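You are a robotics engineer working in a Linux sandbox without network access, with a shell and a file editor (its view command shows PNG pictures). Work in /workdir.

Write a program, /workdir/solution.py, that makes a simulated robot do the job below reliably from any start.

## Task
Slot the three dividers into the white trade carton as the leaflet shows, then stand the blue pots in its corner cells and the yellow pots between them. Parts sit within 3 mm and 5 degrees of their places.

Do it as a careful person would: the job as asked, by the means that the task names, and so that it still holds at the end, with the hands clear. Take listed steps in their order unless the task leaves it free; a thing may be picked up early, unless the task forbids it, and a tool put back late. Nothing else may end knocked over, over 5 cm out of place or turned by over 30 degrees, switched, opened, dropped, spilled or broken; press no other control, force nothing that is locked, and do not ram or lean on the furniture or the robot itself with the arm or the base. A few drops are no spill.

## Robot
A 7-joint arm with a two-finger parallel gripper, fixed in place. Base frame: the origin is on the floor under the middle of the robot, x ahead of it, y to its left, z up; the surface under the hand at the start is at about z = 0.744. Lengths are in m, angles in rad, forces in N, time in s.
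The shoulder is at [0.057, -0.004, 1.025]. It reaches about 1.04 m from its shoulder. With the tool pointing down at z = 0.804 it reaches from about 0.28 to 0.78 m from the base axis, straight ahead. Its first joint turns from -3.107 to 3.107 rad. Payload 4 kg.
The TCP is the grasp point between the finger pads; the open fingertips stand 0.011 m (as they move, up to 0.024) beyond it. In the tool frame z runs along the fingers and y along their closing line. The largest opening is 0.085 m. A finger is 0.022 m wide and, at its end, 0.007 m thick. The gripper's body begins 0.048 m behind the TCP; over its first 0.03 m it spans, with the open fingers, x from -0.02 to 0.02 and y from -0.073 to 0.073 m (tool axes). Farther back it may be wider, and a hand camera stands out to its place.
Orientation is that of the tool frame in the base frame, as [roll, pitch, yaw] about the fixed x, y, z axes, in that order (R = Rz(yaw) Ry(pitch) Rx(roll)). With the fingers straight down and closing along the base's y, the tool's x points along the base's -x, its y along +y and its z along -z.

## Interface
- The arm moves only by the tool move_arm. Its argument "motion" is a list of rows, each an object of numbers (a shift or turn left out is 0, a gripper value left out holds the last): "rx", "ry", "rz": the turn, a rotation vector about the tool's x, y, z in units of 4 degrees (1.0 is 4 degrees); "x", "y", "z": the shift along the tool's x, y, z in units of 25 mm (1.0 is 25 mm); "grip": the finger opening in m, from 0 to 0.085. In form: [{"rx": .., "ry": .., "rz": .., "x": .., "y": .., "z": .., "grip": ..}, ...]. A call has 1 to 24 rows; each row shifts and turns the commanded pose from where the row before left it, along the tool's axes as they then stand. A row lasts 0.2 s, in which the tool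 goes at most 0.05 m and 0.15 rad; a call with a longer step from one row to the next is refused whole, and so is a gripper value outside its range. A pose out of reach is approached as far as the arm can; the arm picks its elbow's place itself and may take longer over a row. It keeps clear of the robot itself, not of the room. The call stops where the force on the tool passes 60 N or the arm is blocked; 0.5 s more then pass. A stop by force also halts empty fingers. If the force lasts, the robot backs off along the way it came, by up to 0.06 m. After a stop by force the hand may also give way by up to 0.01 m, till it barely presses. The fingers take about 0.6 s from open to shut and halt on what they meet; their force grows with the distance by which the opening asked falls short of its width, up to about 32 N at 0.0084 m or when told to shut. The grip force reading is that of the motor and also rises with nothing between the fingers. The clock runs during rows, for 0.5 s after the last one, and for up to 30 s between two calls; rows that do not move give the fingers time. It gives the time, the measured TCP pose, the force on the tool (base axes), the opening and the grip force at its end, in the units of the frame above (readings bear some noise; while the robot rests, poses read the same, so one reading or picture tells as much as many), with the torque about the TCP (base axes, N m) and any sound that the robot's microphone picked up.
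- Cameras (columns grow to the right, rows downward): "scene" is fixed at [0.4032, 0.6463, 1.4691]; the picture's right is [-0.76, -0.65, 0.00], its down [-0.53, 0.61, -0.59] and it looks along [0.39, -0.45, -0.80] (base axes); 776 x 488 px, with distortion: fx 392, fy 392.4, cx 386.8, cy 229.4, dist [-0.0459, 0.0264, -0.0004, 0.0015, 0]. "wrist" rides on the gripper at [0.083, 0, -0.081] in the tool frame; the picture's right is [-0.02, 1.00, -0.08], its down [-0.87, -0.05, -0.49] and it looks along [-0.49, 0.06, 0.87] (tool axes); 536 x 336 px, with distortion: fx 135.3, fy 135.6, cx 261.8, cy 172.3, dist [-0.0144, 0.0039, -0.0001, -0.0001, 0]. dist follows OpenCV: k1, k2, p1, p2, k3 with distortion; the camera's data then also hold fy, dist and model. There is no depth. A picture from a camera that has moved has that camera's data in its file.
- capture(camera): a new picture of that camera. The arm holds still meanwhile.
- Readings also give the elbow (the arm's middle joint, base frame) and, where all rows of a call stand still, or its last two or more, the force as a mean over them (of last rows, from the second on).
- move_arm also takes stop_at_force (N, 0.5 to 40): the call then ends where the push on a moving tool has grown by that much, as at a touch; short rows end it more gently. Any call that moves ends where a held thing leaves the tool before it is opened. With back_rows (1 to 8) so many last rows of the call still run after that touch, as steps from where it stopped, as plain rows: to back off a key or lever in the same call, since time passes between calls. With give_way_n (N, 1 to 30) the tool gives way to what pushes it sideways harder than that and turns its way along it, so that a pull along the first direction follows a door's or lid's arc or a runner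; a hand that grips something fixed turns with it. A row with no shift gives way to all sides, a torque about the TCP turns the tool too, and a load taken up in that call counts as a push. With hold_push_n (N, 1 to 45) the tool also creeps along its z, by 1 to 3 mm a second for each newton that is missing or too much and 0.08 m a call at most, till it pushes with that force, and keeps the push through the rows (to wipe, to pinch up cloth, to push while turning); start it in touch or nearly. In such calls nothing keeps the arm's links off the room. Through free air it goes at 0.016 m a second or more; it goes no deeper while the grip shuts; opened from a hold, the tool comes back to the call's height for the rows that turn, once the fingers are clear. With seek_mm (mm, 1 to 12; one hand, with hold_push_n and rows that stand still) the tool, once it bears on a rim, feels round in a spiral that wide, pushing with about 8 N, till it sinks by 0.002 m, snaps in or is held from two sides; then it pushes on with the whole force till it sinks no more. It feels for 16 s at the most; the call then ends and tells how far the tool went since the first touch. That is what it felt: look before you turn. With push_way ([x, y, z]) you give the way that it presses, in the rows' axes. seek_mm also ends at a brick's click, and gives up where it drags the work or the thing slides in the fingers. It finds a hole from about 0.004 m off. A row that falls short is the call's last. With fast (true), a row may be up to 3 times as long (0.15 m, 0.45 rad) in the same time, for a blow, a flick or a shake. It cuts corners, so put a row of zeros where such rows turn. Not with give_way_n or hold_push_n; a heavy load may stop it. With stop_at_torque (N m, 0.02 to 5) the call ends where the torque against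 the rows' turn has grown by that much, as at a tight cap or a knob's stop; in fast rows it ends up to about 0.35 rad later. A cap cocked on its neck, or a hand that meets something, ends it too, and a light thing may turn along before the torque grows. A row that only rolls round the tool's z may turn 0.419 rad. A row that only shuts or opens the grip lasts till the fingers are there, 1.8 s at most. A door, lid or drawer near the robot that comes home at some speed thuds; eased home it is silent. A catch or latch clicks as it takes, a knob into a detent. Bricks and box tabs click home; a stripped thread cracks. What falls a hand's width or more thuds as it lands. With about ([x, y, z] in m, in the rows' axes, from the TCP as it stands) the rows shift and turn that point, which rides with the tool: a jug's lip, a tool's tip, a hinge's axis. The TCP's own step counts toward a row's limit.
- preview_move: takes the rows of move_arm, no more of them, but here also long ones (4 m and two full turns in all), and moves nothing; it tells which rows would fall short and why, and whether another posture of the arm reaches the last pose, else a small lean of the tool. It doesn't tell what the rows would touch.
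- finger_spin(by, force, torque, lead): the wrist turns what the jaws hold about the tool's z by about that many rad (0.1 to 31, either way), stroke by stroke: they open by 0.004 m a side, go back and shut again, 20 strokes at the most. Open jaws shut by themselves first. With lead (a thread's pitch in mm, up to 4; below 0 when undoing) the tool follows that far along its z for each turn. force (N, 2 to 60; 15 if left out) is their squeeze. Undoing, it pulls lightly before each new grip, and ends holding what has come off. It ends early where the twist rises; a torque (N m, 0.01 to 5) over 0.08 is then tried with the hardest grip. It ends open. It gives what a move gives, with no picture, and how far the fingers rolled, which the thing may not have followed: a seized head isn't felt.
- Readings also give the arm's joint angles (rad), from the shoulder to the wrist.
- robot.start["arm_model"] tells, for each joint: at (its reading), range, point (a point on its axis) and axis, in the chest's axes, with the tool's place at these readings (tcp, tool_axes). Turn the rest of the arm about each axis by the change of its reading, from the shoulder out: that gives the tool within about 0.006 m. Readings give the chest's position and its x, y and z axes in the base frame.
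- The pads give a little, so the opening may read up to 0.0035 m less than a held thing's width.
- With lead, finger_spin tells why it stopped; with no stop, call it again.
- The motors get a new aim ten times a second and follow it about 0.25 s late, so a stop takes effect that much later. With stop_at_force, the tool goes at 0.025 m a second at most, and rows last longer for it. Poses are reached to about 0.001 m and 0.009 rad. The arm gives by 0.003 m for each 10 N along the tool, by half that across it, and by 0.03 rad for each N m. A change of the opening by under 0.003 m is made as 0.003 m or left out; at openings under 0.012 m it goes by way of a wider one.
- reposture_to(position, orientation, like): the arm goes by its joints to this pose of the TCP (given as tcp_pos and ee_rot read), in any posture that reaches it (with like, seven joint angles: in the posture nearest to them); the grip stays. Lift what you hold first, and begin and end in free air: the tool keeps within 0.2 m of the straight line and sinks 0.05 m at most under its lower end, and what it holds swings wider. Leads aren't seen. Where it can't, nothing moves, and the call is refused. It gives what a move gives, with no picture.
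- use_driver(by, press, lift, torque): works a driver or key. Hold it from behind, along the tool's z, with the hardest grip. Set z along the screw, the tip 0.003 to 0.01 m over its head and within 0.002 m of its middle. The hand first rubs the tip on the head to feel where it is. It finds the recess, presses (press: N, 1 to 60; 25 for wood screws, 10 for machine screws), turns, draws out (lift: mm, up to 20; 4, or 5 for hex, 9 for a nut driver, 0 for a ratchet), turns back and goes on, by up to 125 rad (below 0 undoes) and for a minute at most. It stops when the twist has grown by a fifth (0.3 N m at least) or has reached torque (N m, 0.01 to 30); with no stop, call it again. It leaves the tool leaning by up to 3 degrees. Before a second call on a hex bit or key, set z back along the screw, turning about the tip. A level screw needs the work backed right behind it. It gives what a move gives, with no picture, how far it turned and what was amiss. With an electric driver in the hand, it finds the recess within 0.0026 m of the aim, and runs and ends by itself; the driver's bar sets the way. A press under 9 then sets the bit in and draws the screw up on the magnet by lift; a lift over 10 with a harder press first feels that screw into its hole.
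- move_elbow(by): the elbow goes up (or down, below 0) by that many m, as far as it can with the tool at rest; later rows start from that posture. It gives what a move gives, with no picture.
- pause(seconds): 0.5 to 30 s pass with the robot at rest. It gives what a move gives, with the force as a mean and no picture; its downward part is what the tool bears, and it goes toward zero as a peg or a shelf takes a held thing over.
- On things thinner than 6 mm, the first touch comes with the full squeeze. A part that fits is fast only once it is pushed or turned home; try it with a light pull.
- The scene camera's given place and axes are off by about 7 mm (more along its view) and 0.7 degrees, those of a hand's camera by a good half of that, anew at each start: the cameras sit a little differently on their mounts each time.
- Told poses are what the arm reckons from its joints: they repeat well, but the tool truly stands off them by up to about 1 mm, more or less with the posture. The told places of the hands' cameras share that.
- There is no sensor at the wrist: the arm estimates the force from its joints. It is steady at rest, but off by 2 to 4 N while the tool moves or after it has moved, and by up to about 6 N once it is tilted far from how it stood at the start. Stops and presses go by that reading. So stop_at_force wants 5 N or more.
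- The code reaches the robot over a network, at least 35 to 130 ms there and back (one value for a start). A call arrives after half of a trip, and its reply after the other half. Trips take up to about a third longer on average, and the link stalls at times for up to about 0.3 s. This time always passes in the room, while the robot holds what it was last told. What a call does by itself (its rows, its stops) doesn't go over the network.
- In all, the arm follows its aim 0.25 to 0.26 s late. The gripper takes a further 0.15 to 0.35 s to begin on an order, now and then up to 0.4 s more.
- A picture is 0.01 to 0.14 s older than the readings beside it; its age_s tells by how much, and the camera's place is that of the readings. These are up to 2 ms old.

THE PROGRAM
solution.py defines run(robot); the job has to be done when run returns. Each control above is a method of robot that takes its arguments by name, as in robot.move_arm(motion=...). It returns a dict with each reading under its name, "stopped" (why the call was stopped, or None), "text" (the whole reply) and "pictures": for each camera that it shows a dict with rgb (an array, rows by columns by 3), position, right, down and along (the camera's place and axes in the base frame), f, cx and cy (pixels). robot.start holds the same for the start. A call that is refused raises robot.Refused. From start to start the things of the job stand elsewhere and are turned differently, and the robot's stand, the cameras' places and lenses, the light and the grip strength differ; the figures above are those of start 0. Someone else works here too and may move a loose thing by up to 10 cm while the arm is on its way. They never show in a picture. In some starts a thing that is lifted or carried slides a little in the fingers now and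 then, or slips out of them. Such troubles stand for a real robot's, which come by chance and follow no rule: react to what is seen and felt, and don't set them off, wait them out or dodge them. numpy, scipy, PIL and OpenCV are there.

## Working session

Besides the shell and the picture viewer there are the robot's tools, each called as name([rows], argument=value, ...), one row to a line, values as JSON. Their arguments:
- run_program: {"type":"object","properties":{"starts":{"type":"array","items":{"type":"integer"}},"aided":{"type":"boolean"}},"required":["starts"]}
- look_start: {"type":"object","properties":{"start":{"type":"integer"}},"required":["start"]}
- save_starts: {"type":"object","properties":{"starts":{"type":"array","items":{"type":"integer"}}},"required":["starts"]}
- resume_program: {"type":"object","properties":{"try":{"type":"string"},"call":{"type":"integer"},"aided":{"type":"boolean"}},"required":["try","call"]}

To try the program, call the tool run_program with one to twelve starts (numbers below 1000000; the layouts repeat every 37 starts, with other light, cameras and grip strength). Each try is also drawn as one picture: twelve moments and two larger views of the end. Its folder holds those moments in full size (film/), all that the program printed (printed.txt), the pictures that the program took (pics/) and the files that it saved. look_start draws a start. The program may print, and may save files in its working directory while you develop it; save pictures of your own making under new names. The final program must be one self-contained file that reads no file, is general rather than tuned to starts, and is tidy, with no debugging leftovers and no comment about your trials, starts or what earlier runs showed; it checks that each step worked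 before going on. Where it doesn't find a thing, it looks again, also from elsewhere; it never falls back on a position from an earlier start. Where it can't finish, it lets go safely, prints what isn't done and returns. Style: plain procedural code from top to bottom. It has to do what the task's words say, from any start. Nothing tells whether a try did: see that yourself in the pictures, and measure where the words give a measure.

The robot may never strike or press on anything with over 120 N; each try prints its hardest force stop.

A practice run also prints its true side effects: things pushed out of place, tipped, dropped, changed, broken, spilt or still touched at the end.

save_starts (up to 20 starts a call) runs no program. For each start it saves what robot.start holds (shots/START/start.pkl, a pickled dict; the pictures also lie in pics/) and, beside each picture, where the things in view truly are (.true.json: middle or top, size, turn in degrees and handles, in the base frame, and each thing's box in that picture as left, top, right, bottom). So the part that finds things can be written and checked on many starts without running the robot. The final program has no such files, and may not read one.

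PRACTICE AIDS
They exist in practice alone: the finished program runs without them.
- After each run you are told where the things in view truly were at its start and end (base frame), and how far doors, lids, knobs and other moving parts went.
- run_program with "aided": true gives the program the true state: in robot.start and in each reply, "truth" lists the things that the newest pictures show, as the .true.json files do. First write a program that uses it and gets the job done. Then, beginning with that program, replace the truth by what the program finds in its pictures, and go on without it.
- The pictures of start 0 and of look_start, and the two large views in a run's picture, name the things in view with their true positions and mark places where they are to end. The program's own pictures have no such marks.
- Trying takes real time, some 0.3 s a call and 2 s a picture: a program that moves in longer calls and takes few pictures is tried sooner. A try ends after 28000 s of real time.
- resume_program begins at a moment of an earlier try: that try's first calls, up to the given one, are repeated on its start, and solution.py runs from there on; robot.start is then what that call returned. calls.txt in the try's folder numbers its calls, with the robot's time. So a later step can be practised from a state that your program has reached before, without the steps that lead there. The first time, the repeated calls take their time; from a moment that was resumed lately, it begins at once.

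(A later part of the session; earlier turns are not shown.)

View /workdir/dev/c.png

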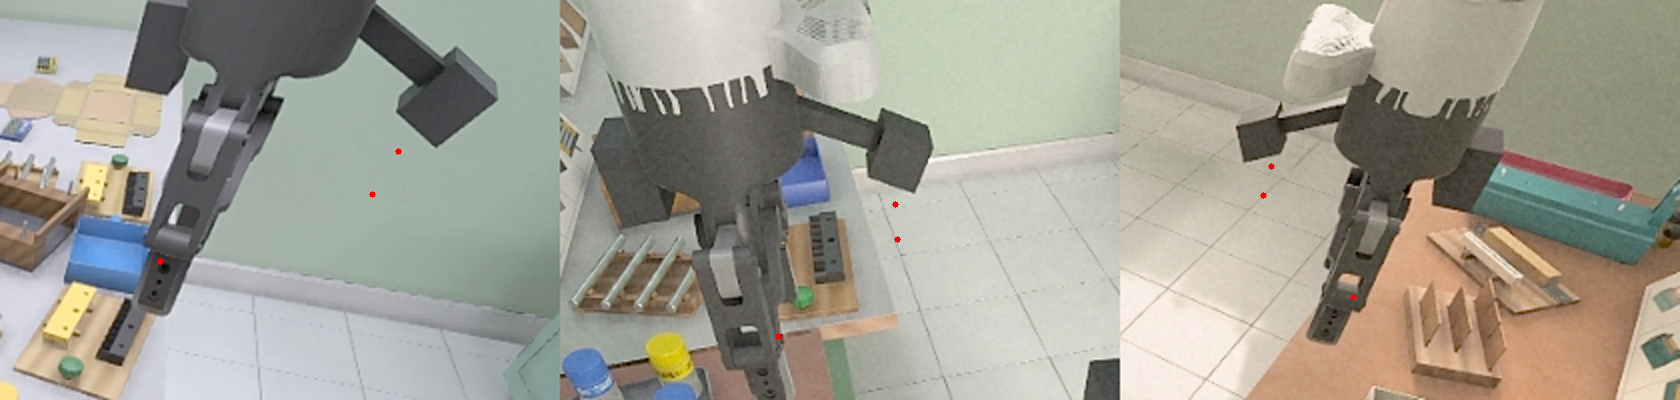

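```bash
cd /workdir; cat > dev/p1_core.py <<'E'
"""Packs the trade carton: three slotted dividers, then two yellow and four blue pots.

Everything is found by fitting edge models of the parts to the hand camera's pictures.
Poses are 4 x 4 matrices, lengths are in m, and sizes are those of a kit of scale 1.
"""
import itertools

import cv2
import numpy as np
from scipy.ndimage import gaussian_filter1d
from scipy.spatial.transform import Rotation

CARTON = np.array([0.156, 0.105, 0.056])
BLOCK = np.array([0.1733, 0.106, 0.0193])
CARD = 0.003
FLOOR = 0.004
CELL = 0.051
RIB = np.array([0.005, 0.005, 0.049])
RIB_GAP = 0.0038
LENGTHS = (0.1483, 0.0972, 0.0972)
DIVIDER_HEIGHT = 0.05
SLOT_MOUTH = 0.007
GROOVE_PITCH = 0.0385
GROOVE_FLOOR = 0.0075
POT_RADIUS = 0.0212
POT_HEIGHT = 0.075
WIDE_OPEN = 0.085
UP = np.array([0.0, 0.0, 1.0])


# ---------------------------------------------------------------- geometry

def frame(shift=(0, 0, 0), turn=(0, 0, 0)):
    pose = np.eye(4)
    pose[:3, :3] = cv2.Rodrigues(np.array(turn, float))[0]
    pose[:3, 3] = shift
    return pose


def standing(x, y, z, yaw=0.0):
    return frame((x, y, z), (0, 0, yaw))


def apply(pose, points):
    return np.asarray(points) @ pose[:3, :3].T + pose[:3, 3]


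def scaled(pose, scale):
    return pose @ np.diag([scale, scale, scale, 1.0])


def wrap(angle, lowest=-np.pi, period=2 * np.pi):
    return (angle - lowest) % period + lowest


def fingertip(opening):
    """How far the fingertips stand beyond the TCP."""
    return float(np.interp(opening, [0, 0.025, 0.045, 0.065, 0.085], [0.0243, 0.0237, 0.0215, 0.0175, 0.011]))


# ---------------------------------------------------------------- shapes
# A shape holds solid boxes, which hide what is behind them, and sample points on its edges.
# An edge row is: point, tangent, the normals of its two faces, and the widths of those faces.

def box_edges(low, high, step=0.003):
    low, high, axes, rows = np.array(low), np.array(high), np.eye(3), []
    size = high - low
    for along, a, b in ((0, 2, 1), (1, 2, 0), (2, 0, 1)):
        count = max(1, int(round(size[along] / step)) - 1)
        for side_a, side_b, k in itertools.product((-1, 1), (-1, 1), range(count)):
            point = (low + high + axes[a] * size * side_a + axes[b] * size * side_b) / 2
            point[along] = low[along] + size[along] * (k + 1) / (count + 1)
            rows.append([*point, *axes[along], *axes[a] * side_a, *axes[b] * side_b, size[b], size[a]])
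    return np.array(rows)


def carton_shape():
    x, y, z = CARTON * [0.5, 0.5, 1]
    outer = box_edges((-x, -y, 0), (x, y, z))
    outer[outer[:, 8] > 0, 12] = CARD
    inner = box_edges((CARD - x, CARD - y, FLOOR), (x - CARD, y - CARD, z))
    inner = inner[inner[:, 8] > 0]
    inner[:, 9:12] *= -1
    inner[:, 12] = CARD
    boxes, edges = [[(-x, -y, 0), (x, y, FLOOR)]], [outer, inner]
    for end in (-1, 1):
        boxes.append(np.sort([(end * x, -y, 0), (end * (x - CARD), y, z)], axis=0))
        boxes.append(np.sort([(-x, end * y, 0), (x, end * (y - CARD), z)], axis=0))
        for side in (-1, 1):
            rib = np.sort([(end * (x - CARD), side * RIB_GAP / 2, FLOOR),
                           (end * (x - CARD - RIB[0]), side * (RIB_GAP / 2 + RIB[1]), RIB[2])], axis=0)
            boxes.append(rib)
            top, upright = box_edges(*rib, step=0.001), box_edges(*rib)
            edges += [top[top[:, 8] > 0], upright[upright[:, 5] > 0]]
    return {"boxes": np.array(boxes), "edges": np.vstack(edges)}


def block_shape():
    box = [BLOCK * [-0.5, -0.5, 0], BLOCK * [0.5, 0.5, 1]]
    return {"boxes": np.array([box]), "edges": box_edges(*box)}


def divider_shape(index):
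    """The origin is the middle of the lower edge."""
    half = LENGTHS[index] / 2
    box = [(-half, -CARD / 2, 0), (half, CARD / 2, DIVIDER_HEIGHT)]
    edges = box_edges(*box)
    slot = CELL / 2 if index == 0 else 0.0
    slotted = edges[:, 8] > 0 if index == 0 else edges[:, 8] < 0
    edges = edges[~(slotted & (abs(abs(edges[:, 0]) - slot) < SLOT_MOUTH * 0.7))]
    return {"boxes": np.array([box]), "edges": edges}


def pot_shape(eye):
    """The outline of a pot depends on the eye's place, given in the pot's frame."""
    rows = []
    for angle in np.linspace(0, 2 * np.pi, 48, endpoint=False):
        out = np.array([np.cos(angle), np.sin(angle), 0])
        rows.append([*(out * POT_RADIUS + UP * POT_HEIGHT), -out[1], out[0], 0, *UP, *out, 2 * POT_RADIUS, 0.02])
    graze = np.arccos(min(1.0, POT_RADIUS / max(np.hypot(eye[0], eye[1]), 1e-6)))
    for side, drop in itertools.product((-1, 1) if graze > 0.5 else (), np.arange(0.002, 0.018, 0.003)):
        angle = np.arctan2(eye[1], eye[0]) + side * graze
        out, near, far = (np.array([np.cos(angle + side * d), np.sin(angle + side * d), 0]) for d in (0, -0.78, 0.78))
        rows.append([*(out * POT_RADIUS + UP * (POT_HEIGHT - drop)), *UP, *near, *far, POT_RADIUS, POT_RADIUS])
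    corners = [POT_RADIUS * np.array([np.cos(a), np.sin(a), 0]) for a in np.radians([15, 35, 55, 75])]
    return {"boxes": np.array([[-c * 0.99, c * 0.99 + UP * POT_HEIGHT] for c in corners]), "edges": np.array(rows)}


def gripper_shape(opening):
    tip, inner = fingertip(opening), opening / 2 - 0.0005
    finger = [[(-0.013, inner, tip - 0.04), (0.013, inner + 0.0095, tip + 0.002)],
              [(-0.016, inner + 0.004, tip - 0.055), (0.016, inner + 0.018, tip - 0.014)],
              [(-0.022, min(inner, 0.006), -0.09), (0.022, inner + 0.018, tip - 0.038)],
              [(-0.017, inner, -0.09), (0.017, inner + 0.036, tip - 0.036)],
              [(-0.017, inner, -0.09), (0.017, 0.075, tip - 0.055)]]
    boxes = [np.sort(np.array(box) * [1, side, 1], axis=0) for box in finger for side in (-1, 1)]
    return {"boxes": np.array(boxes)}


SHAPES = {"carton": carton_shape(), "block": block_shape(), 0: divider_shape(0), 1: divider_shape(1), 2: divider_shape(2)}


def hidden(boxes, eye, points):
    """Tells for each point whether a box lies between it and the eye."""
    ray = points - eye
    ray = np.where(abs(ray) < 1e-9, 1e-9, ray)[:, None, :]
    first, second = (boxes[:, 0] + 0.00002 - eye) / ray, (boxes[:, 1] - 0.00002 - eye) / ray
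    enter, leave = np.minimum(first, second).max(2), np.maximum(first, second).min(2)
    return ((enter < leave) & (enter < 0.998) & (leave > 0)).any(1)


# ---------------------------------------------------------------- pictures

def make_view(picture, opening):
    axes = Rotation.from_matrix(np.array([picture["right"], picture["down"], picture["along"]]).T)
    return {"image": np.asarray(picture["rgb"], np.float32),
            "camera": frame(picture["position"], axes.as_rotvec()),
            "focal": np.array([picture["f"], picture.get("fy", picture["f"])]),
            "centre": np.array([picture["cx"], picture["cy"]]),
            "dist": np.array(picture.get("dist", np.zeros(5)), float),
            "opening": opening}


def project(view, points):
    """Pixels of points given in the camera's frame; what lies far outside its cone goes off the picture."""
    depth = np.maximum(points[..., 2], 1e-6)
    x, y = points[..., 0] / depth, points[..., 1] / depth
    r2 = x * x + y * y
    outside = r2 > 1.5 * np.sum((view["centre"] / view["focal"]) ** 2)
    r2 = np.where(outside, 0, r2)
    k1, k2, p1, p2, k3 = view["dist"]
    gain = 1 + r2 * (k1 + r2 * (k2 + r2 * k3))
    bent = np.stack([x * gain + 2 * p1 * x * y + p2 * (r2 + 2 * x * x),
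                     y * gain + 2 * p2 * x * y + p1 * (r2 + 2 * y * y)], -1)
    return np.where(outside[..., None], -1000.0, bent * view["focal"] + view["centre"])


def within(view, pixels, margin):
    rows, columns = view["image"].shape[:2]
    return ((pixels >= margin) & (pixels <= np.array([columns, rows]) - 1 - margin)).all(-1)


def colours(view, pixels):
    return cv2.remap(view["image"], pixels.astype(np.float32), None, cv2.INTER_CUBIC, borderMode=cv2.BORDER_REPLICATE)


def visible_edges(view, parts, name):
    """Points, tangents and outward image normals of the edges of one part that the view shows clearly.

    parts maps the name of everything in the view to its pose in the camera's frame.
    """
    backs = {other: np.linalg.inv(pose) for other, pose in parts.items()}
    shapes = {other: gripper_shape(view["opening"]) if other == "gripper" else
              SHAPES[other] if other in SHAPES else pot_shape(backs[other][:3, 3]) for other in parts}
    edges, pose = shapes[name]["edges"], parts[name]
    sight = backs[name][:3, 3] - edges[:, :3]
    facing = np.stack([np.sum(sight * edges[:, 6:9], 1) > 0, np.sum(sight * edges[:, 9:12], 1) > 0], 1)
    edges, facing = edges[facing.any(1)], facing[facing.any(1)]
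    points = apply(pose, edges[:, :3])
    pixels = project(view, points)
    tangent = project(view, apply(pose, edges[:, :3] + 0.001 * edges[:, 3:6])) - pixels
    density = np.linalg.norm(tangent, axis=1)
    normal = tangent[:, ::-1] * [-1, 1] / (density[:, None] + 1e-9)
    widths = np.stack([np.sum((project(view, apply(pose, edges[:, :3] - edges[:, n:n + 3] * edges[:, w, None])) - pixels) * normal, 1)
                       for n, w in ((9, 12), (6, 13))], 1)
    normal *= -np.sign(np.where(facing[:, 0], widths[:, 0], widths[:, 1]))[:, None]
    crease = facing.all(1)
    keep = within(view, pixels, 4) & (density > 0.15) & (~crease | (abs(widths).min(1) > 2.5))
    for other in parts:
        keep &= ~hidden(shapes[other]["boxes"], backs[other][:3, 3], apply(backs[other], points))
        for side in (-3, 3) if other != name else ():
            beside = points + np.c_[normal * side / view["focal"] * points[:, 2:], np.zeros(len(points))]
            keep &= ~hidden(shapes[other]["boxes"], backs[other][:3, 3], apply(backs[other], beside * 0.95))
    return {"points": edges[keep, :3], "pixels": pixels[keep], "normal": normal[keep], "crease": crease[keep],
            "weight": np.minimum(density[keep], 1.0), "edges": edges[keep], "widths": widths[keep], "facing": facing[keep]}


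MIX = np.array([[0.58, 0.58, 0.58], [1.4, 0, -1.4], [0.8, -1.6, 0.8]])


def match_edges(view, model, reach):
    """Looks along each normal for the picture's edge; gives its offset in pixels and its strength."""
    offsets = np.arange(-reach - 2, reach + 2.01, 0.5)
    line = model["pixels"][:, None] + offsets[:, None] * model["normal"][:, None]
    tangent = (model["normal"][:, ::-1] * [-1, 1])[:, None]
    profile = sum(colours(view, line + side * tangent) for side in (-1, 0, 1)) / 3
    slope = np.linalg.norm(gaussian_filter1d(profile @ MIX.T, 1.2, axis=1, order=1, mode="nearest"), axis=2) * 2
    before, middle, after = slope[:, 3:-5], slope[:, 4:-4], slope[:, 5:-3]
    peaks = np.where((middle >= before) & (middle > after), middle, 0)
    best = np.argmax(peaks * np.exp(-(offsets[4:-4] / reach) ** 2), axis=1)
    before, middle, after, strength = (a[np.arange(len(best)), best] for a in (before, middle, after, peaks))
    fraction = np.clip(0.5 * (after - before) / np.maximum(2 * middle - before - after, 1e-6), -0.5, 0.5)
    return offsets[4:-4][best] + 0.5 * fraction, strength


def fit(views, unknowns, layout, names, reaches=(5, 3, 2, 2)):
    """Adjusts unknowns (name: first guess and its spread) until the named parts' edges lie on the pictures' edges.

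    layout(values, k) gives the poses of all parts in the frame of view k's camera.
    Returns the values and, for each named part, the share of its edges that were found.
    """
    keys = list(unknowns)
    guess = np.concatenate([np.atleast_1d(unknowns[key][0]) for key in keys]).astype(float)
    spread = np.concatenate([np.ones(np.size(unknowns[key][0])) * unknowns[key][1] for key in keys])
    cuts = np.cumsum([np.size(unknowns[key][0]) for key in keys])[:-1]

    def unpack(x):
        return dict(zip(keys, np.split(guess + x * spread, cuts)))

    def misfit(x, matches):
        values = unpack(x)
        parts = [layout(values, k) for k in range(len(views))]
        return np.concatenate([np.sum((project(views[k], apply(parts[k][name], m["points"])) - m["found"]) * m["normal"], 1)
                               for k, name, m in matches])

    x = np.zeros(len(guess))
    for reach in reaches:
        matches = []
        for k, view in enumerate(views):
            parts = layout(unpack(x), k)
            for name in (name for name in names if name in parts):
                model = visible_edges(view, parts, name)
                if len(model["points"]):
                    offset, model["strength"] = match_edges(view, model, reach)
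                    model["found"] = model["pixels"] + offset[:, None] * model["normal"]
                    matches.append((k, name, model))
        if not matches:
            return unpack(x), {name: 0.0 for name in names}
        trust = np.concatenate([m["weight"] * np.where(m["crease"], 0.4, 1) * np.clip(m["strength"] / 15, 0, 1) ** 2
                                for _, _, m in matches])
        error = misfit(x, matches)
        slopes = np.stack([(misfit(x + 0.01 * axis, matches) - error) / 0.01 for axis in np.eye(len(x))], 1)
        step = np.zeros(len(x))
        for width in (1.0, 0.6, 0.4, 0.25, 0.25):
            weight = trust / (1 + ((error + slopes @ step) / (width * reach)) ** 2) ** 1.5
            normal = slopes.T @ (slopes * weight[:, None]) + np.eye(len(x))
            step = np.linalg.solve(normal, -slopes.T @ (weight * error) - x)
        x += step
    found, total = {name: 0.0 for name in names}, {name: 5.0 for name in names}
    for match in matches:
        _, name, model = match
        model["error"] = misfit(x, [match])
        found[name] += model["weight"] @ ((abs(model["error"]) < 0.8) & (model["strength"] > 5))
        total[name] += model["weight"].sum()
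    fit.last = matches; fit.sd = dict(zip(keys, np.split(np.sqrt(np.diag(np.linalg.inv(normal))) * spread, cuts)))  # DEV
    return unpack(x), {name: found[name] / total[name] for name in names}
E
cat > dev/util.py <<'E'
import pickle,glob,sys,time,numpy as np,cv2
np.set_printoptions(precision=2,suppress=True,linewidth=200)
from scipy.spatial.transform import Rotation
def draw(views,matches,sc=3,crop=True,pad=15):
    out=[]
    for k,v in enumerate(views):
        im=cv2.resize(v['image'][...,::-1].clip(0,255).astype(np.uint8),None,fx=sc,fy=sc,interpolation=cv2.INTER_CUBIC)
        P=[]
        for kk,n,m in matches:
            if kk!=k: continue
            for p,e,s,nn in zip(m['found'],m['error'],m['strength'],m['normal']):
                q=(p+e*nn+0.5)*sc-0.5; P.append(q)
                cv2.circle(im,tuple(np.round(q).astype(int)),1,(0,255,0) if abs(e)<0.8 and s>5 else (0,0,255),-1)
        if crop and P:
            lo=np.maximum(np.min(P,0)-pad*sc,0).astype(int);hi=(np.max(P,0)+pad*sc).astype(int); im=im[lo[1]:hi[1],lo[0]:hi[0]]
        out.append(im)
    return out
def tile(ims,f='dev/c.png',W=1800):
    rows=[[]]
    for i in ims:
        if sum(j.shape[1] for j in rows[-1])+i.shape[1]>W and rows[-1]: rows.append([])
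        rows[-1].append(i[:,:W])
    M=np.zeros((sum(max(i.shape[0] for i in r) for r in rows),max(sum(i.shape[1] for i in r) for r in rows),3),np.uint8);y=0
    for r in rows:
        x=0
        for i in r: M[y:y+i.shape[0],x:x+i.shape[1]]=i;x+=i.shape[1]
        y+=max(i.shape[0] for i in r)
    cv2.imwrite(f,M)
def toolpose(r):
    M=np.eye(4);M[:3,:3]=Rotation.from_euler('xyz',r['ee_rot']).as_matrix();M[:3,3]=r['tcp_pos'];return M
def thing(e,n): return [t for t in e['truth'] if n in t['name']]
E
cat > dev/t_cal.py <<'E'
from util import *
from p1_core import *
import p1_core
def calib(L,show=False):
    E=[e for e in L if e['tag']=='cal']
    V=[make_view(e['pic'],e['r']['grip_width']) for e in E]
    Ms=[np.linalg.inv(toolpose(e['r']))@v['camera'] for e,v in zip(E,V)]
    mount=frame(np.mean([m[:3,3] for m in Ms],0),Rotation.from_matrix([m[:3,:3] for m in Ms]).mean().as_rotvec())
    for v in V: v['tool']=v['camera']@np.linalg.inv(mount)
    c=thing(E[-1],'carton')[0]
    U={'xy':(np.array(c['centre'][:2])+0.002,0.01),'yaw':(np.radians(c['yaw']+1),0.1),'z':(c['foot_top_z'][0]+0.003,0.01),'s':(1.0,0.03),'mt':(np.zeros(3),0.004),'mr':(np.zeros(3),0.007)}
    for k in range(len(V)): U[k]=(np.zeros(6),np.array([0.0004]*3+[0.001]*3))
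    def layout(v,k):
        eye=np.linalg.inv(frame(v['mt'])@mount@frame(turn=v['mr']))
        back=eye@np.linalg.inv(V[k]['tool']@frame(v[k][:3],v[k][3:]))
        return {'gripper':eye,'carton':back@scaled(standing(*v['xy'],v['z'][0],v['yaw'][0]),v['s'][0])}
    t=time.time();v,q=fit(V,U,layout,['carton'],(10,7,4,3,2,2))
    e=np.concatenate([m['error'][(m['strength']>10)&~m['crease']] for _,_,m in fit.last])
    if show:
        print('dxy',(v['xy']-c['centre'][:2])*1000,'dyaw %.2f'%(np.degrees(v['yaw'][0])-c['yaw']),'dz %.2f'%((v['z'][0]-np.mean([c['foot_top_z'][0],c['foot_top_z'][1]-c['size'][0]*56/156,c['centre'][2]-c['size'][0]*28/156]))*1000),'dL %.2f'%(v['s'][0]*156-c['size'][0]*1000),'mt',v['mt']*1000,'mr',np.degrees(v['mr']),'q %.2f mad %.3f'%(q['carton'],np.median(abs(e))*1.48),'jit',np.std([v[k] for k in range(len(V))],0)*1000,'%.1fs'%(time.time()-t))
    return V,v,mount,frame(v['mt'])@mount@frame(turn=v['mr'])
if __name__=='__main__':
    for f in sorted(glob.glob('runs/007_*/log.pkl')):
        print(f[9:16],end=' ')
        V,v,_,_=calib(pickle.load(open(f,'rb')),True)
        if 'start29' in f: tile(draw(V,fit.last,4))
    print({k:x*1000 for k,x in fit.sd.items() if isinstance(k,str)})
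E
python3 dev/t_cal.py
```

```text
start1/ dxy [-0.54  0.73] dyaw 0.67 dz -0.54 dL 0.89 mt [-1.13  0.35 -1.76] mr [-0.08  0.22  0.09] q 0.84 mad 0.218 jit [0.19 0.07 0.08 0.11 0.22 0.21] 0.3s
start10 dxy [ 0.37 -0.53] dyaw 0.03 dz 0.09 dL 0.88 mt [ 0.99  0.6  -5.76] mr [0.12 0.19 0.07] q 0.85 mad 0.228 jit [0.07 0.11 0.07 0.12 0.04 0.12] 0.3s
start17 dxy [-0.27  0.01] dyaw 0.46 dz -0.20 dL 1.29 mt [ 0.04  0.9  -1.87] mr [0.42 0.16 0.03] q 0.88 mad 0.217 jit [0.1  0.09 0.09 0.1  0.11 0.09] 0.3s
start21 dxy [0.24 0.35] dyaw -0.34 dz -0.40 dL 2.74 mt [-1.48 -0.55  2.25] mr [0.12 0.26 0.06] q 0.86 mad 0.182 jit [0.05 0.08 0.06 0.07 0.04 0.1 ] 0.3s
start29 dxy [-0.69  0.12] dyaw 0.38 dz -0.48 dL -0.18 mt [ 0.23 -2.24 -0.1 ] mr [ 0.23 -0.04 -0.1 ] q 0.85 mad 0.218 jit [0.1  0.09 0.08 0.14 0.09 0.06] 0.3s
start3/ dxy [0.23 0.51] dyaw -0.09 dz -0.90 dL 1.59 mt [-0.43  1.98 -4.12] mr [0.11 0.3  0.06] q 0.86 mad 0.202 jit [0.05 0.06 0.05 0.09 0.06 0.05] 0.3s
start33 dxy [ 1.35 -0.61] dyaw -0.02 dz -0.45 dL 1.14 mt [-0.45 -0.66 -3.86] mr [ 0.31 -0.26 -0.13] q 0.83 mad 0.244 jit [0.17 0.26 0.19 0.21 0.14 0.1 ] 0.3s
start36 dxy [-0.98 -0.45] dyaw 0.87 dz -1.47 dL 1.50 mt [-1.11  2.56  0.27] mr [ 0.08  0.04 -0.16] q 0.84 mad 0.268 jit [0.14 0.18 0.09 0.23 0.08 0.17] 0.3s
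start6/ dxy [-0.26  0.37] dyaw 0.04 dz -0.31 dL 1.23 mt [-1.58  2.71  0.32] mr [ 0.15 -0.4  -0.11] q 0.86 mad 0.223 jit [0.16 0.13 0.08 0.11 0.16 0.06] 0.3s
start7/ dxy [ 0.09 -0.27] dyaw 0.43 dz -0.90 dL 1.32 mt [ 2.13 -0.44 -6.28] mr [-0.09  0.31  0.15] q 0.71 mad 0.358 jit [0.07 0.16 0.18 0.18 0.1  0.09] 0.3s
{'xy': array([0.22, 0.2 ]), 'yaw': array([5.8]), 'z': array([0.89]), 's': array([6.5]), 'mt': array([0.62, 0.58, 1.49]), 'mr': array([2.33, 3.27, 5.33])}
```

View /workdir/dev/c.png

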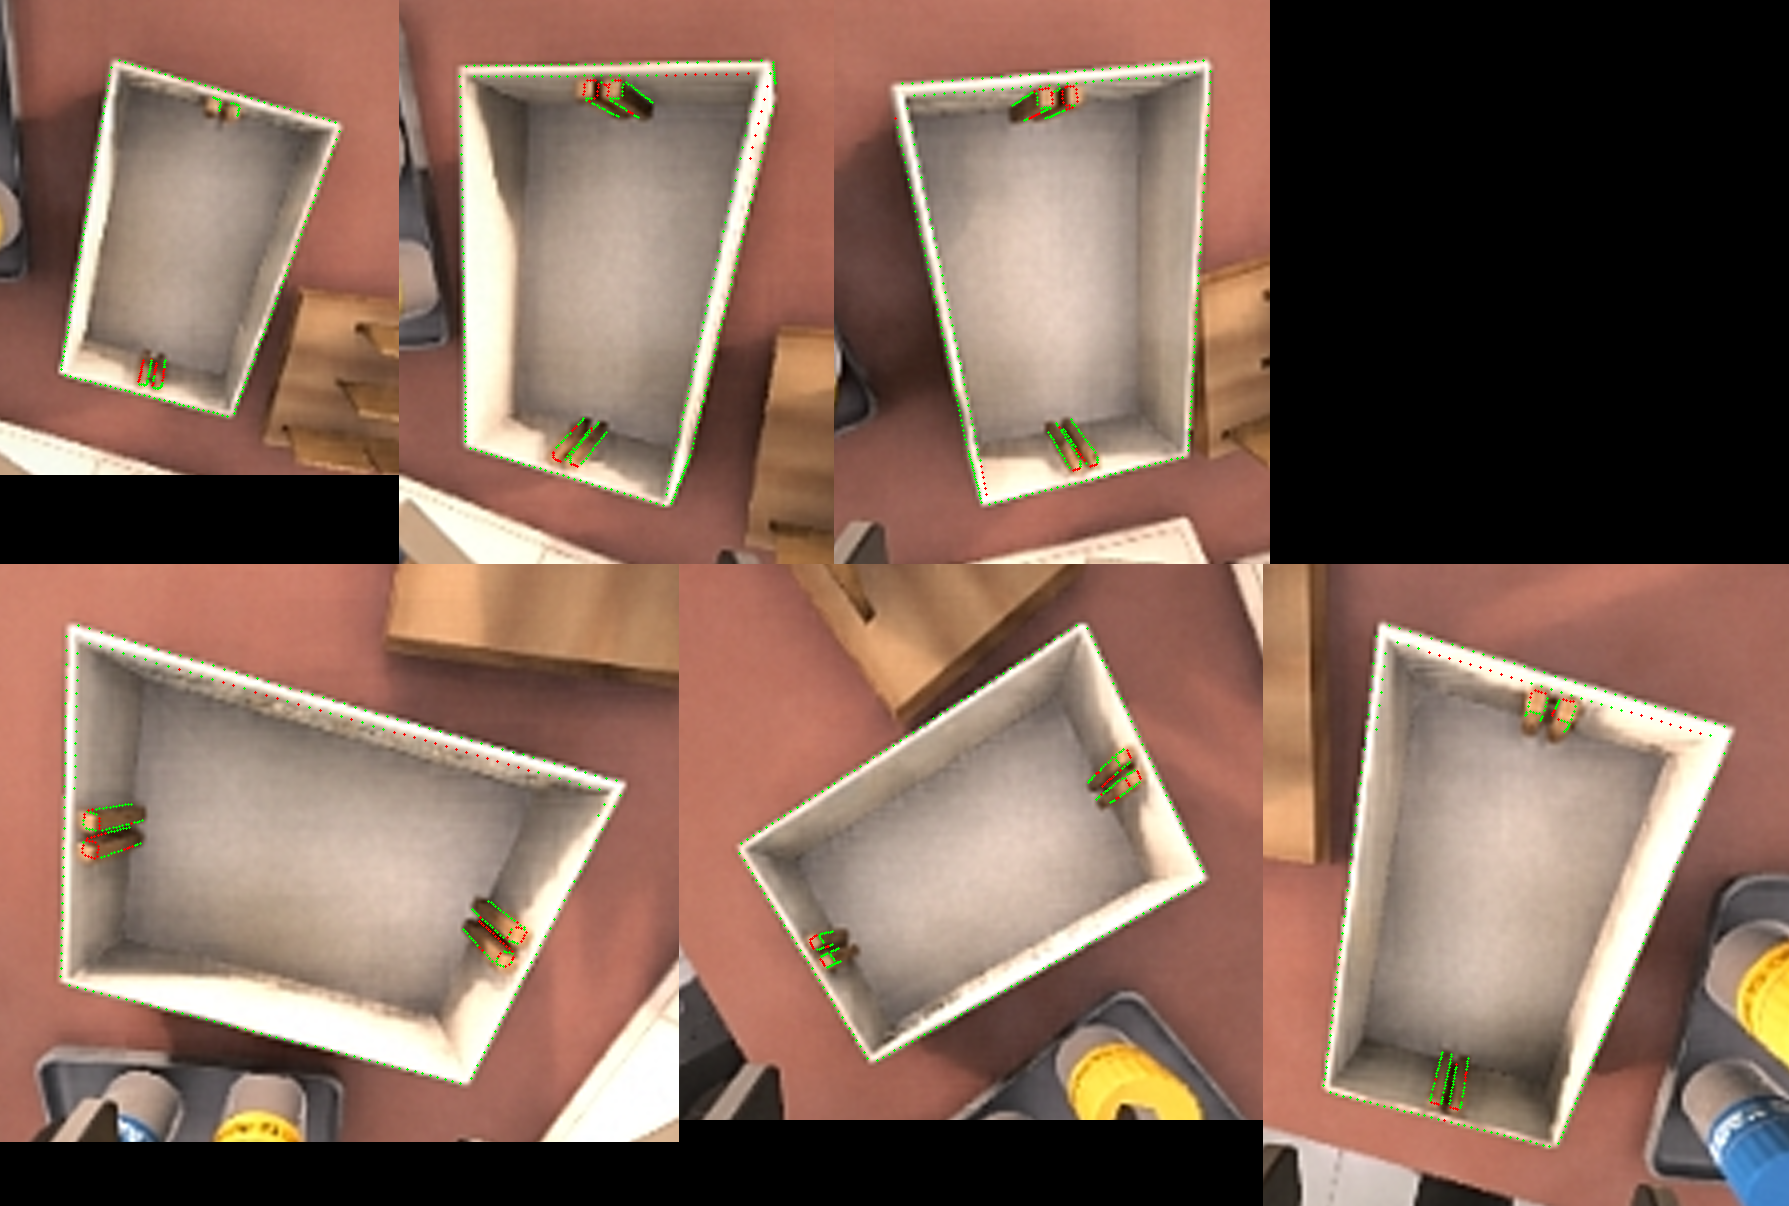

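```bash
cd /workdir; cat > dev/t2.py <<'E'
from t_cal import *
ims=[]
for s,tag,k in [(7,'cal',5),(1,'cal',5),(7,'pre',0),(7,'hover',0),(29,'hover',0),(1,'hover',1)]:
    L=pickle.load(open(f'runs/007_start{s}/log.pkl','rb'))
    V,v,m0,m=calib(L)
    e=[e for e in L if e['tag']==tag][k]; w=e['r']['grip_width']
    vw=make_view(e['pic'],w); eye=np.linalg.inv(m); sc=4 if w>0.05 else 3
    im=cv2.resize(((vw['image'][...,::-1]/255)**0.6*255).astype(np.uint8),None,fx=sc,fy=sc,interpolation=cv2.INTER_CUBIC)
    tip=fingertip(w)
    for sd in (-1,1):
        E=box_edges(*np.sort([(-0.011,sd*w/2,tip-0.0375),(0.011,sd*(w/2+0.007),tip)],0),0.002)
        for p in project(vw,apply(eye,E[:,:3])): cv2.circle(im,tuple(np.round((p+.5)*sc-.5).astype(int)),1,(0,255,0),-1)
    g=np.stack(np.meshgrid(np.arange(-2,2,0.01),np.arange(-1,1.5,0.01)),-1).reshape(-1,2); P=np.c_[g,np.ones(len(g))]*0.3
    h=hidden(gripper_shape(w)['boxes'],m[:3,3],apply(m,P))
    for p in project(vw,P[h]): cv2.circle(im,tuple(np.round((p+.5)*sc-.5).astype(int)),0,(0,0,255),-1)
    ims.append(im[170*sc:275*sc,60*sc:480*sc] if w>0.05 else im[170*sc:,130*sc:410*sc])
tile(ims)
E
python3 dev/t2.py
```

```text
(no output)
```

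View /workdir/dev/c.png

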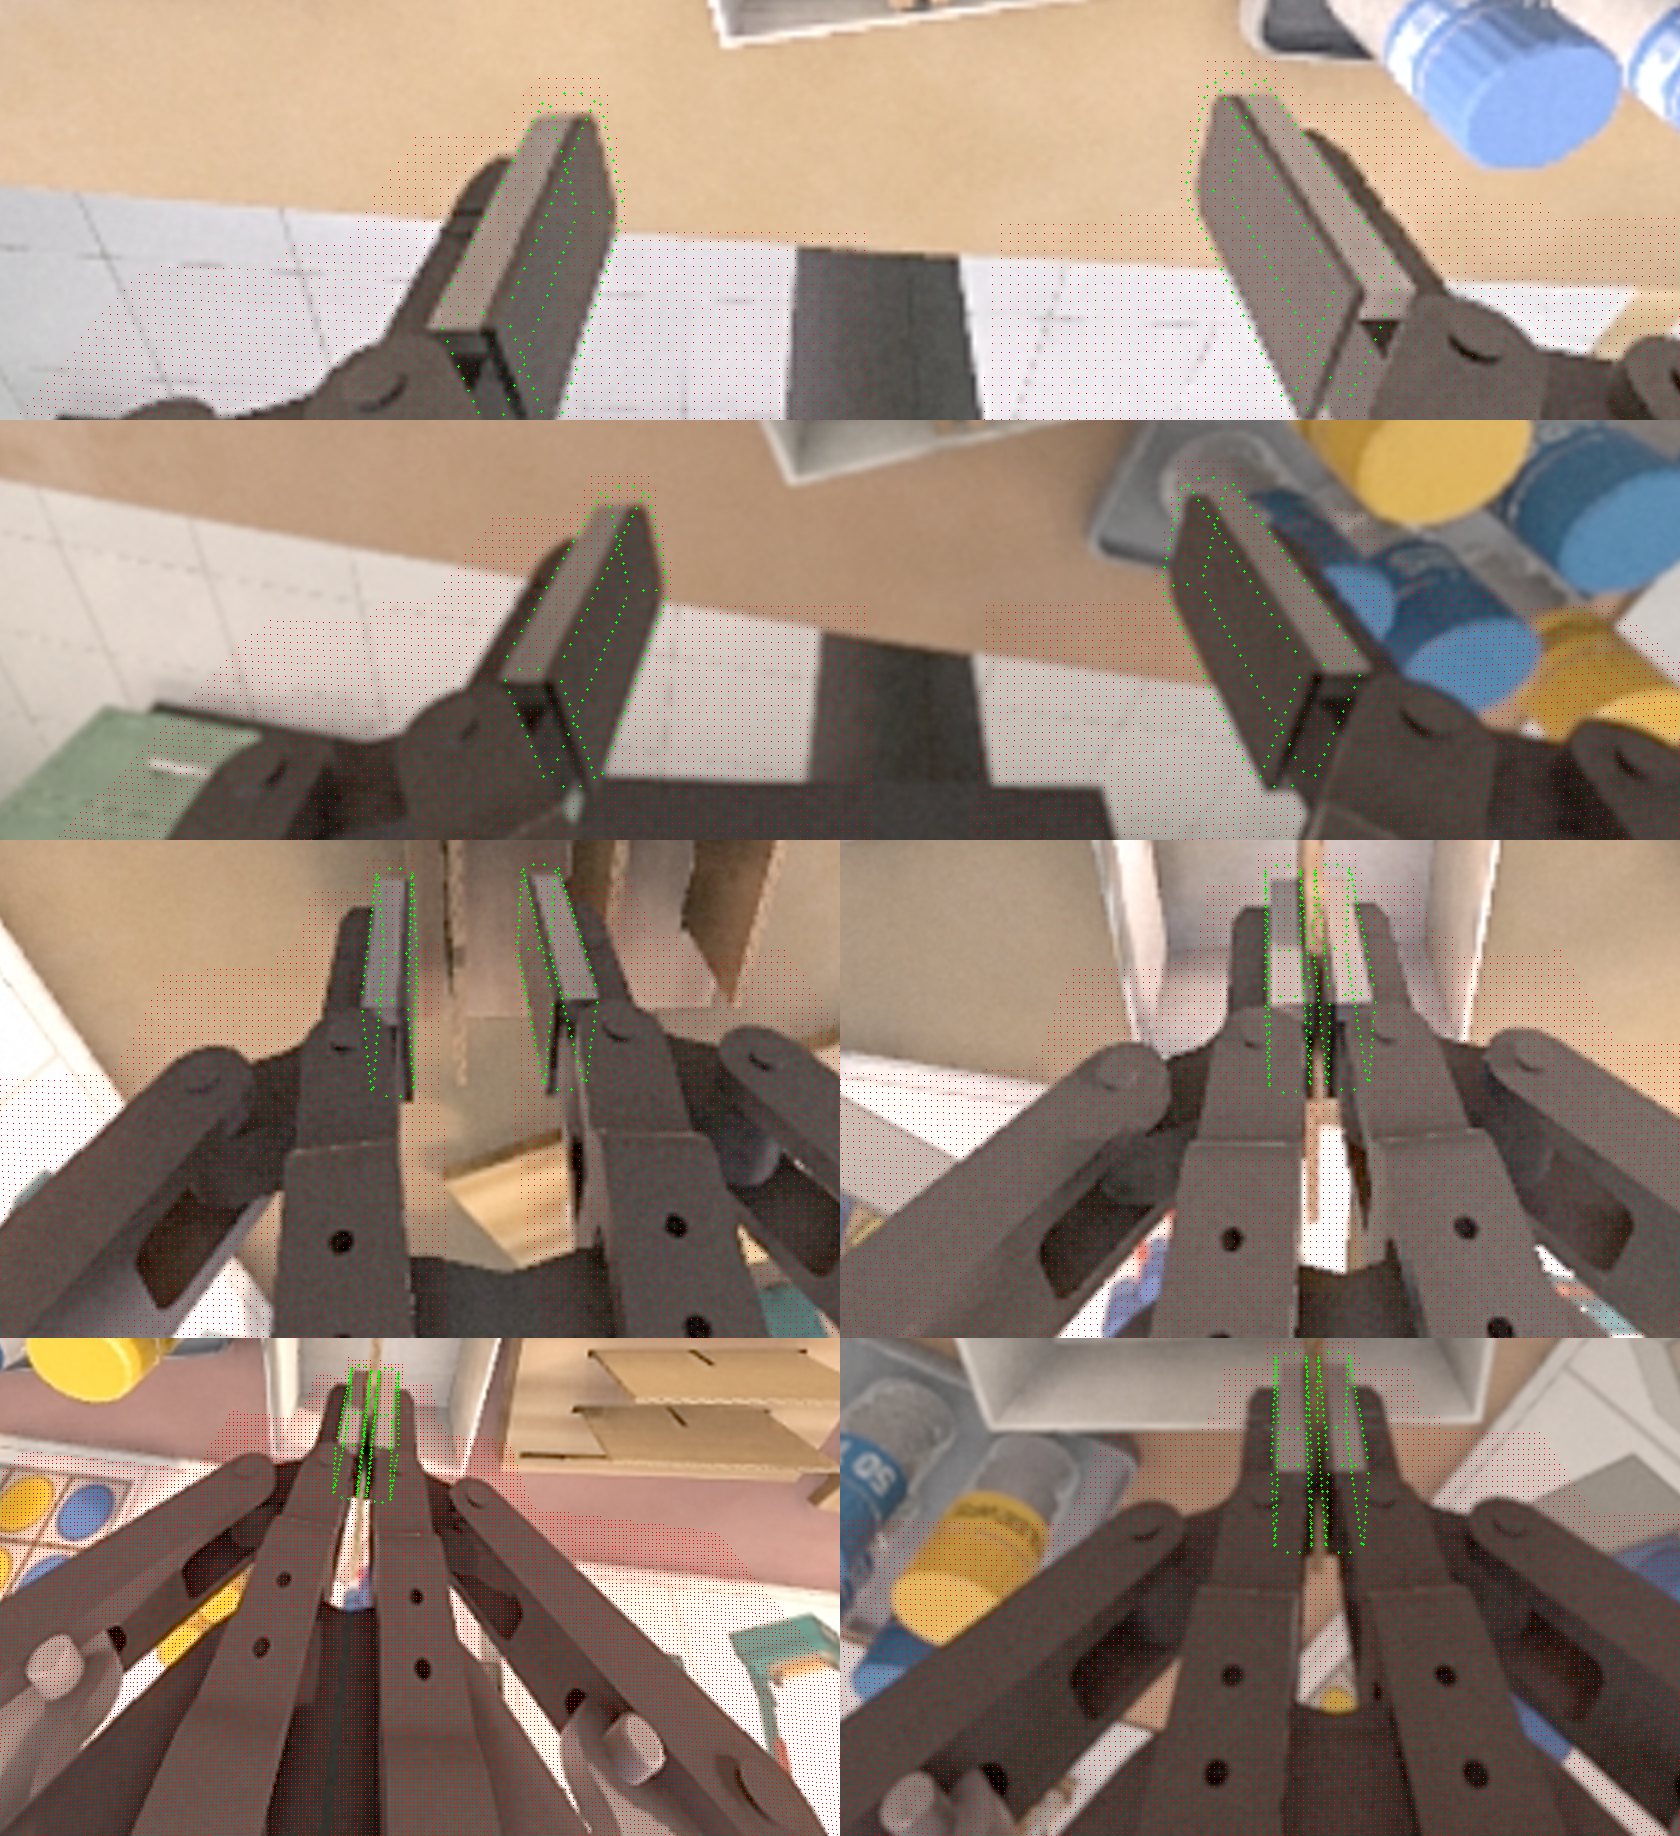

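```bash
cd /workdir; python3 - <<'E'
import re
s=open('dev/p1_core.py').read()
s=s.replace('''    return {"boxes": np.array(boxes)}

''','''    edges = []
    for side in (-1, 1):
        pad = box_edges(*np.sort([(-0.011, side * opening / 2, tip - 0.03), (0.011, side * (opening / 2 + 0.0073), tip)], axis=0), step=0.0015)
        ahead, outer, at_tip = pad[:, 0] > 0, abs(pad[:, 1]) > opening / 2 + 0.007, pad[:, 8] > 0
        edges.append(pad[at_tip | (pad[:, 5] > 0) & np.where(ahead, outer & (pad[:, 2] > tip - 0.007), ~outer)])
    return {"boxes": np.array(boxes), "edges": np.vstack(edges)}

''')
s=s.replace('''def gripper_shape(opening):
''','''@functools.lru_cache
def gripper_shape(opening):
    """The boxes cover the linkage generously; the edges are those of the two pads."""
''').replace('import itertools','import functools\nimport itertools')
s=s.replace('''    for other in parts:
        keep &=''','''    for other in parts if name != "gripper" else ():
        keep &=''')
s=s.replace('''    slope = np.linalg.norm(gaussian_filter1d(profile @ MIX.T''','''    level = profile.mean((1, 2), keepdims=True) + 1
    profile = level / GAMMA * (np.maximum(profile, 0) / level) ** GAMMA
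    slope = np.linalg.norm(gaussian_filter1d(profile @ MIX.T''')
s=s.replace('MIX = np','GAMMA = 2.2\nTRUST = 3.0\nMIX = np').replace('trust = np.concatenate','trust = TRUST * np.concatenate')
open('dev/p1_core.py','w').write(s)
s=open('dev/t_cal.py').read()
s=s.replace("def calib(L,show=False):","def calib(L,show=False,names=['carton','gripper']):").replace("fit(V,U,layout,['carton']","fit(V,U,layout,names")
s=s.replace("    if show:\n","    calib.row=np.r_[(v['xy']-c['centre'][:2])*1000,np.degrees(v['yaw'][0])-c['yaw'],(v['z'][0]-np.mean([c['foot_top_z'][0],c['foot_top_z'][1]-c['size'][0]*56/156,c['centre'][2]-c['size'][0]*28/156]))*1000,v['s'][0]*156-c['size'][0]*1000,v['mt']*1000,np.degrees(v['mr']),q['carton'],np.median(abs(e))*1.48]\n    if show:\n")
open('dev/t_cal.py','w').write(s)
E
cat > dev/t3.py <<'E'
from t_cal import *
Ls=[[e for e in pickle.load(open(f,'rb')) if e['tag']=='cal'] for f in sorted(glob.glob('runs/007_*/log.pkl'))]
M0=p1_core.MIX.copy()
print('dx dy dyaw dz dL mt3 mr3 q mad')
for g in (1,2.2,3):
  for ch in (1,0.01):
    p1_core.GAMMA=g; p1_core.MIX=M0*[[1],[ch],[ch]]
    for names in (['carton'],['carton','gripper']):
        R=[]
        for L in Ls: calib(L,names=names); R.append(calib.row)
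        print(g,ch,len(names),np.mean(R,0),np.std(R,0)[:11])
E
python3 dev/t3.py
```

```text
dx dy dyaw dz dL mt3 mr3 q mad
1 1 1 [-0.06  0.02  0.29 -0.59  1.35 -0.4   0.48 -2.25  0.18  0.1  -0.04  0.84  0.23] [0.62 0.45 0.4  0.47 0.6  1.13 1.51 2.8  0.17 0.26 0.16]
1 1 2 [-0.06 -0.    0.23 -0.7   0.2  -1.    0.43 -0.34  0.24  0.09  0.02  0.84  0.22] [0.63 0.43 0.26 0.51 0.51 0.99 1.33 3.03 0.17 0.22 0.24]
1 0.01 1 [-0.06  0.02  0.29 -0.6   1.35 -0.42  0.48 -2.25  0.18  0.1  -0.04  0.83  0.23] [0.62 0.45 0.39 0.46 0.61 1.14 1.5  2.8  0.17 0.26 0.15]
1 0.01 2 [-0.07 -0.    0.22 -0.7   0.2  -1.    0.44 -0.36  0.24  0.09  0.03  0.83  0.22] [0.63 0.43 0.27 0.49 0.5  0.99 1.35 3.02 0.17 0.23 0.24]
2.2 1 1 [-0.11  0.05  0.33 -0.42  0.62 -0.64  0.32 -1.76  0.21  0.15 -0.07  0.79  0.28] [0.64 0.47 0.47 0.52 0.78 0.95 1.45 2.6  0.17 0.28 0.23]
2.2 1 2 [-0.11  0.13  0.24 -1.12  0.41 -0.32  0.34 -0.71  0.13  0.13  0.01  0.79  0.26] [0.65 0.44 0.29 0.49 0.55 0.92 1.3  3.03 0.16 0.23 0.22]
2.2 0.01 1 [-0.12  0.04  0.33 -0.45  0.71 -0.69  0.34 -1.92  0.23  0.14 -0.07  0.78  0.27] [0.64 0.47 0.47 0.49 0.61 0.89 1.43 2.74 0.16 0.27 0.22]
2.2 0.01 2 [-0.11  0.12  0.24 -1.08  0.37 -0.38  0.34 -0.69  0.14  0.13  0.01  0.78  0.25] [0.65 0.44 0.29 0.46 0.54 0.92 1.3  3.02 0.17 0.24 0.22]
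3 1 1 [-0.12  0.08  0.35 -0.37  0.29 -0.84  0.28 -1.5   0.24  0.16 -0.09  0.76  0.31] [0.64 0.49 0.5  0.67 1.25 0.83 1.45 2.63 0.18 0.3  0.26]
3 1 2 [-0.13  0.19  0.25 -1.32  0.52 -0.01  0.32 -0.87  0.07  0.13  0.01  0.76  0.29] [0.66 0.45 0.29 0.48 0.58 0.91 1.28 3.03 0.17 0.24 0.22]
3 0.01 1 [-0.13  0.07  0.35 -0.33  0.18 -0.9   0.26 -1.39  0.25  0.17 -0.09  0.75  0.29] [0.65 0.49 0.5  0.63 1.35 0.74 1.47 2.7  0.16 0.3  0.26]
3 0.01 2 [-0.12  0.2   0.25 -1.16  0.42 -0.08  0.29 -0.84  0.08  0.14  0.    0.75  0.28] [0.66 0.43 0.29 0.62 0.63 0.9  1.32 3.02 0.17 0.25 0.22]
```

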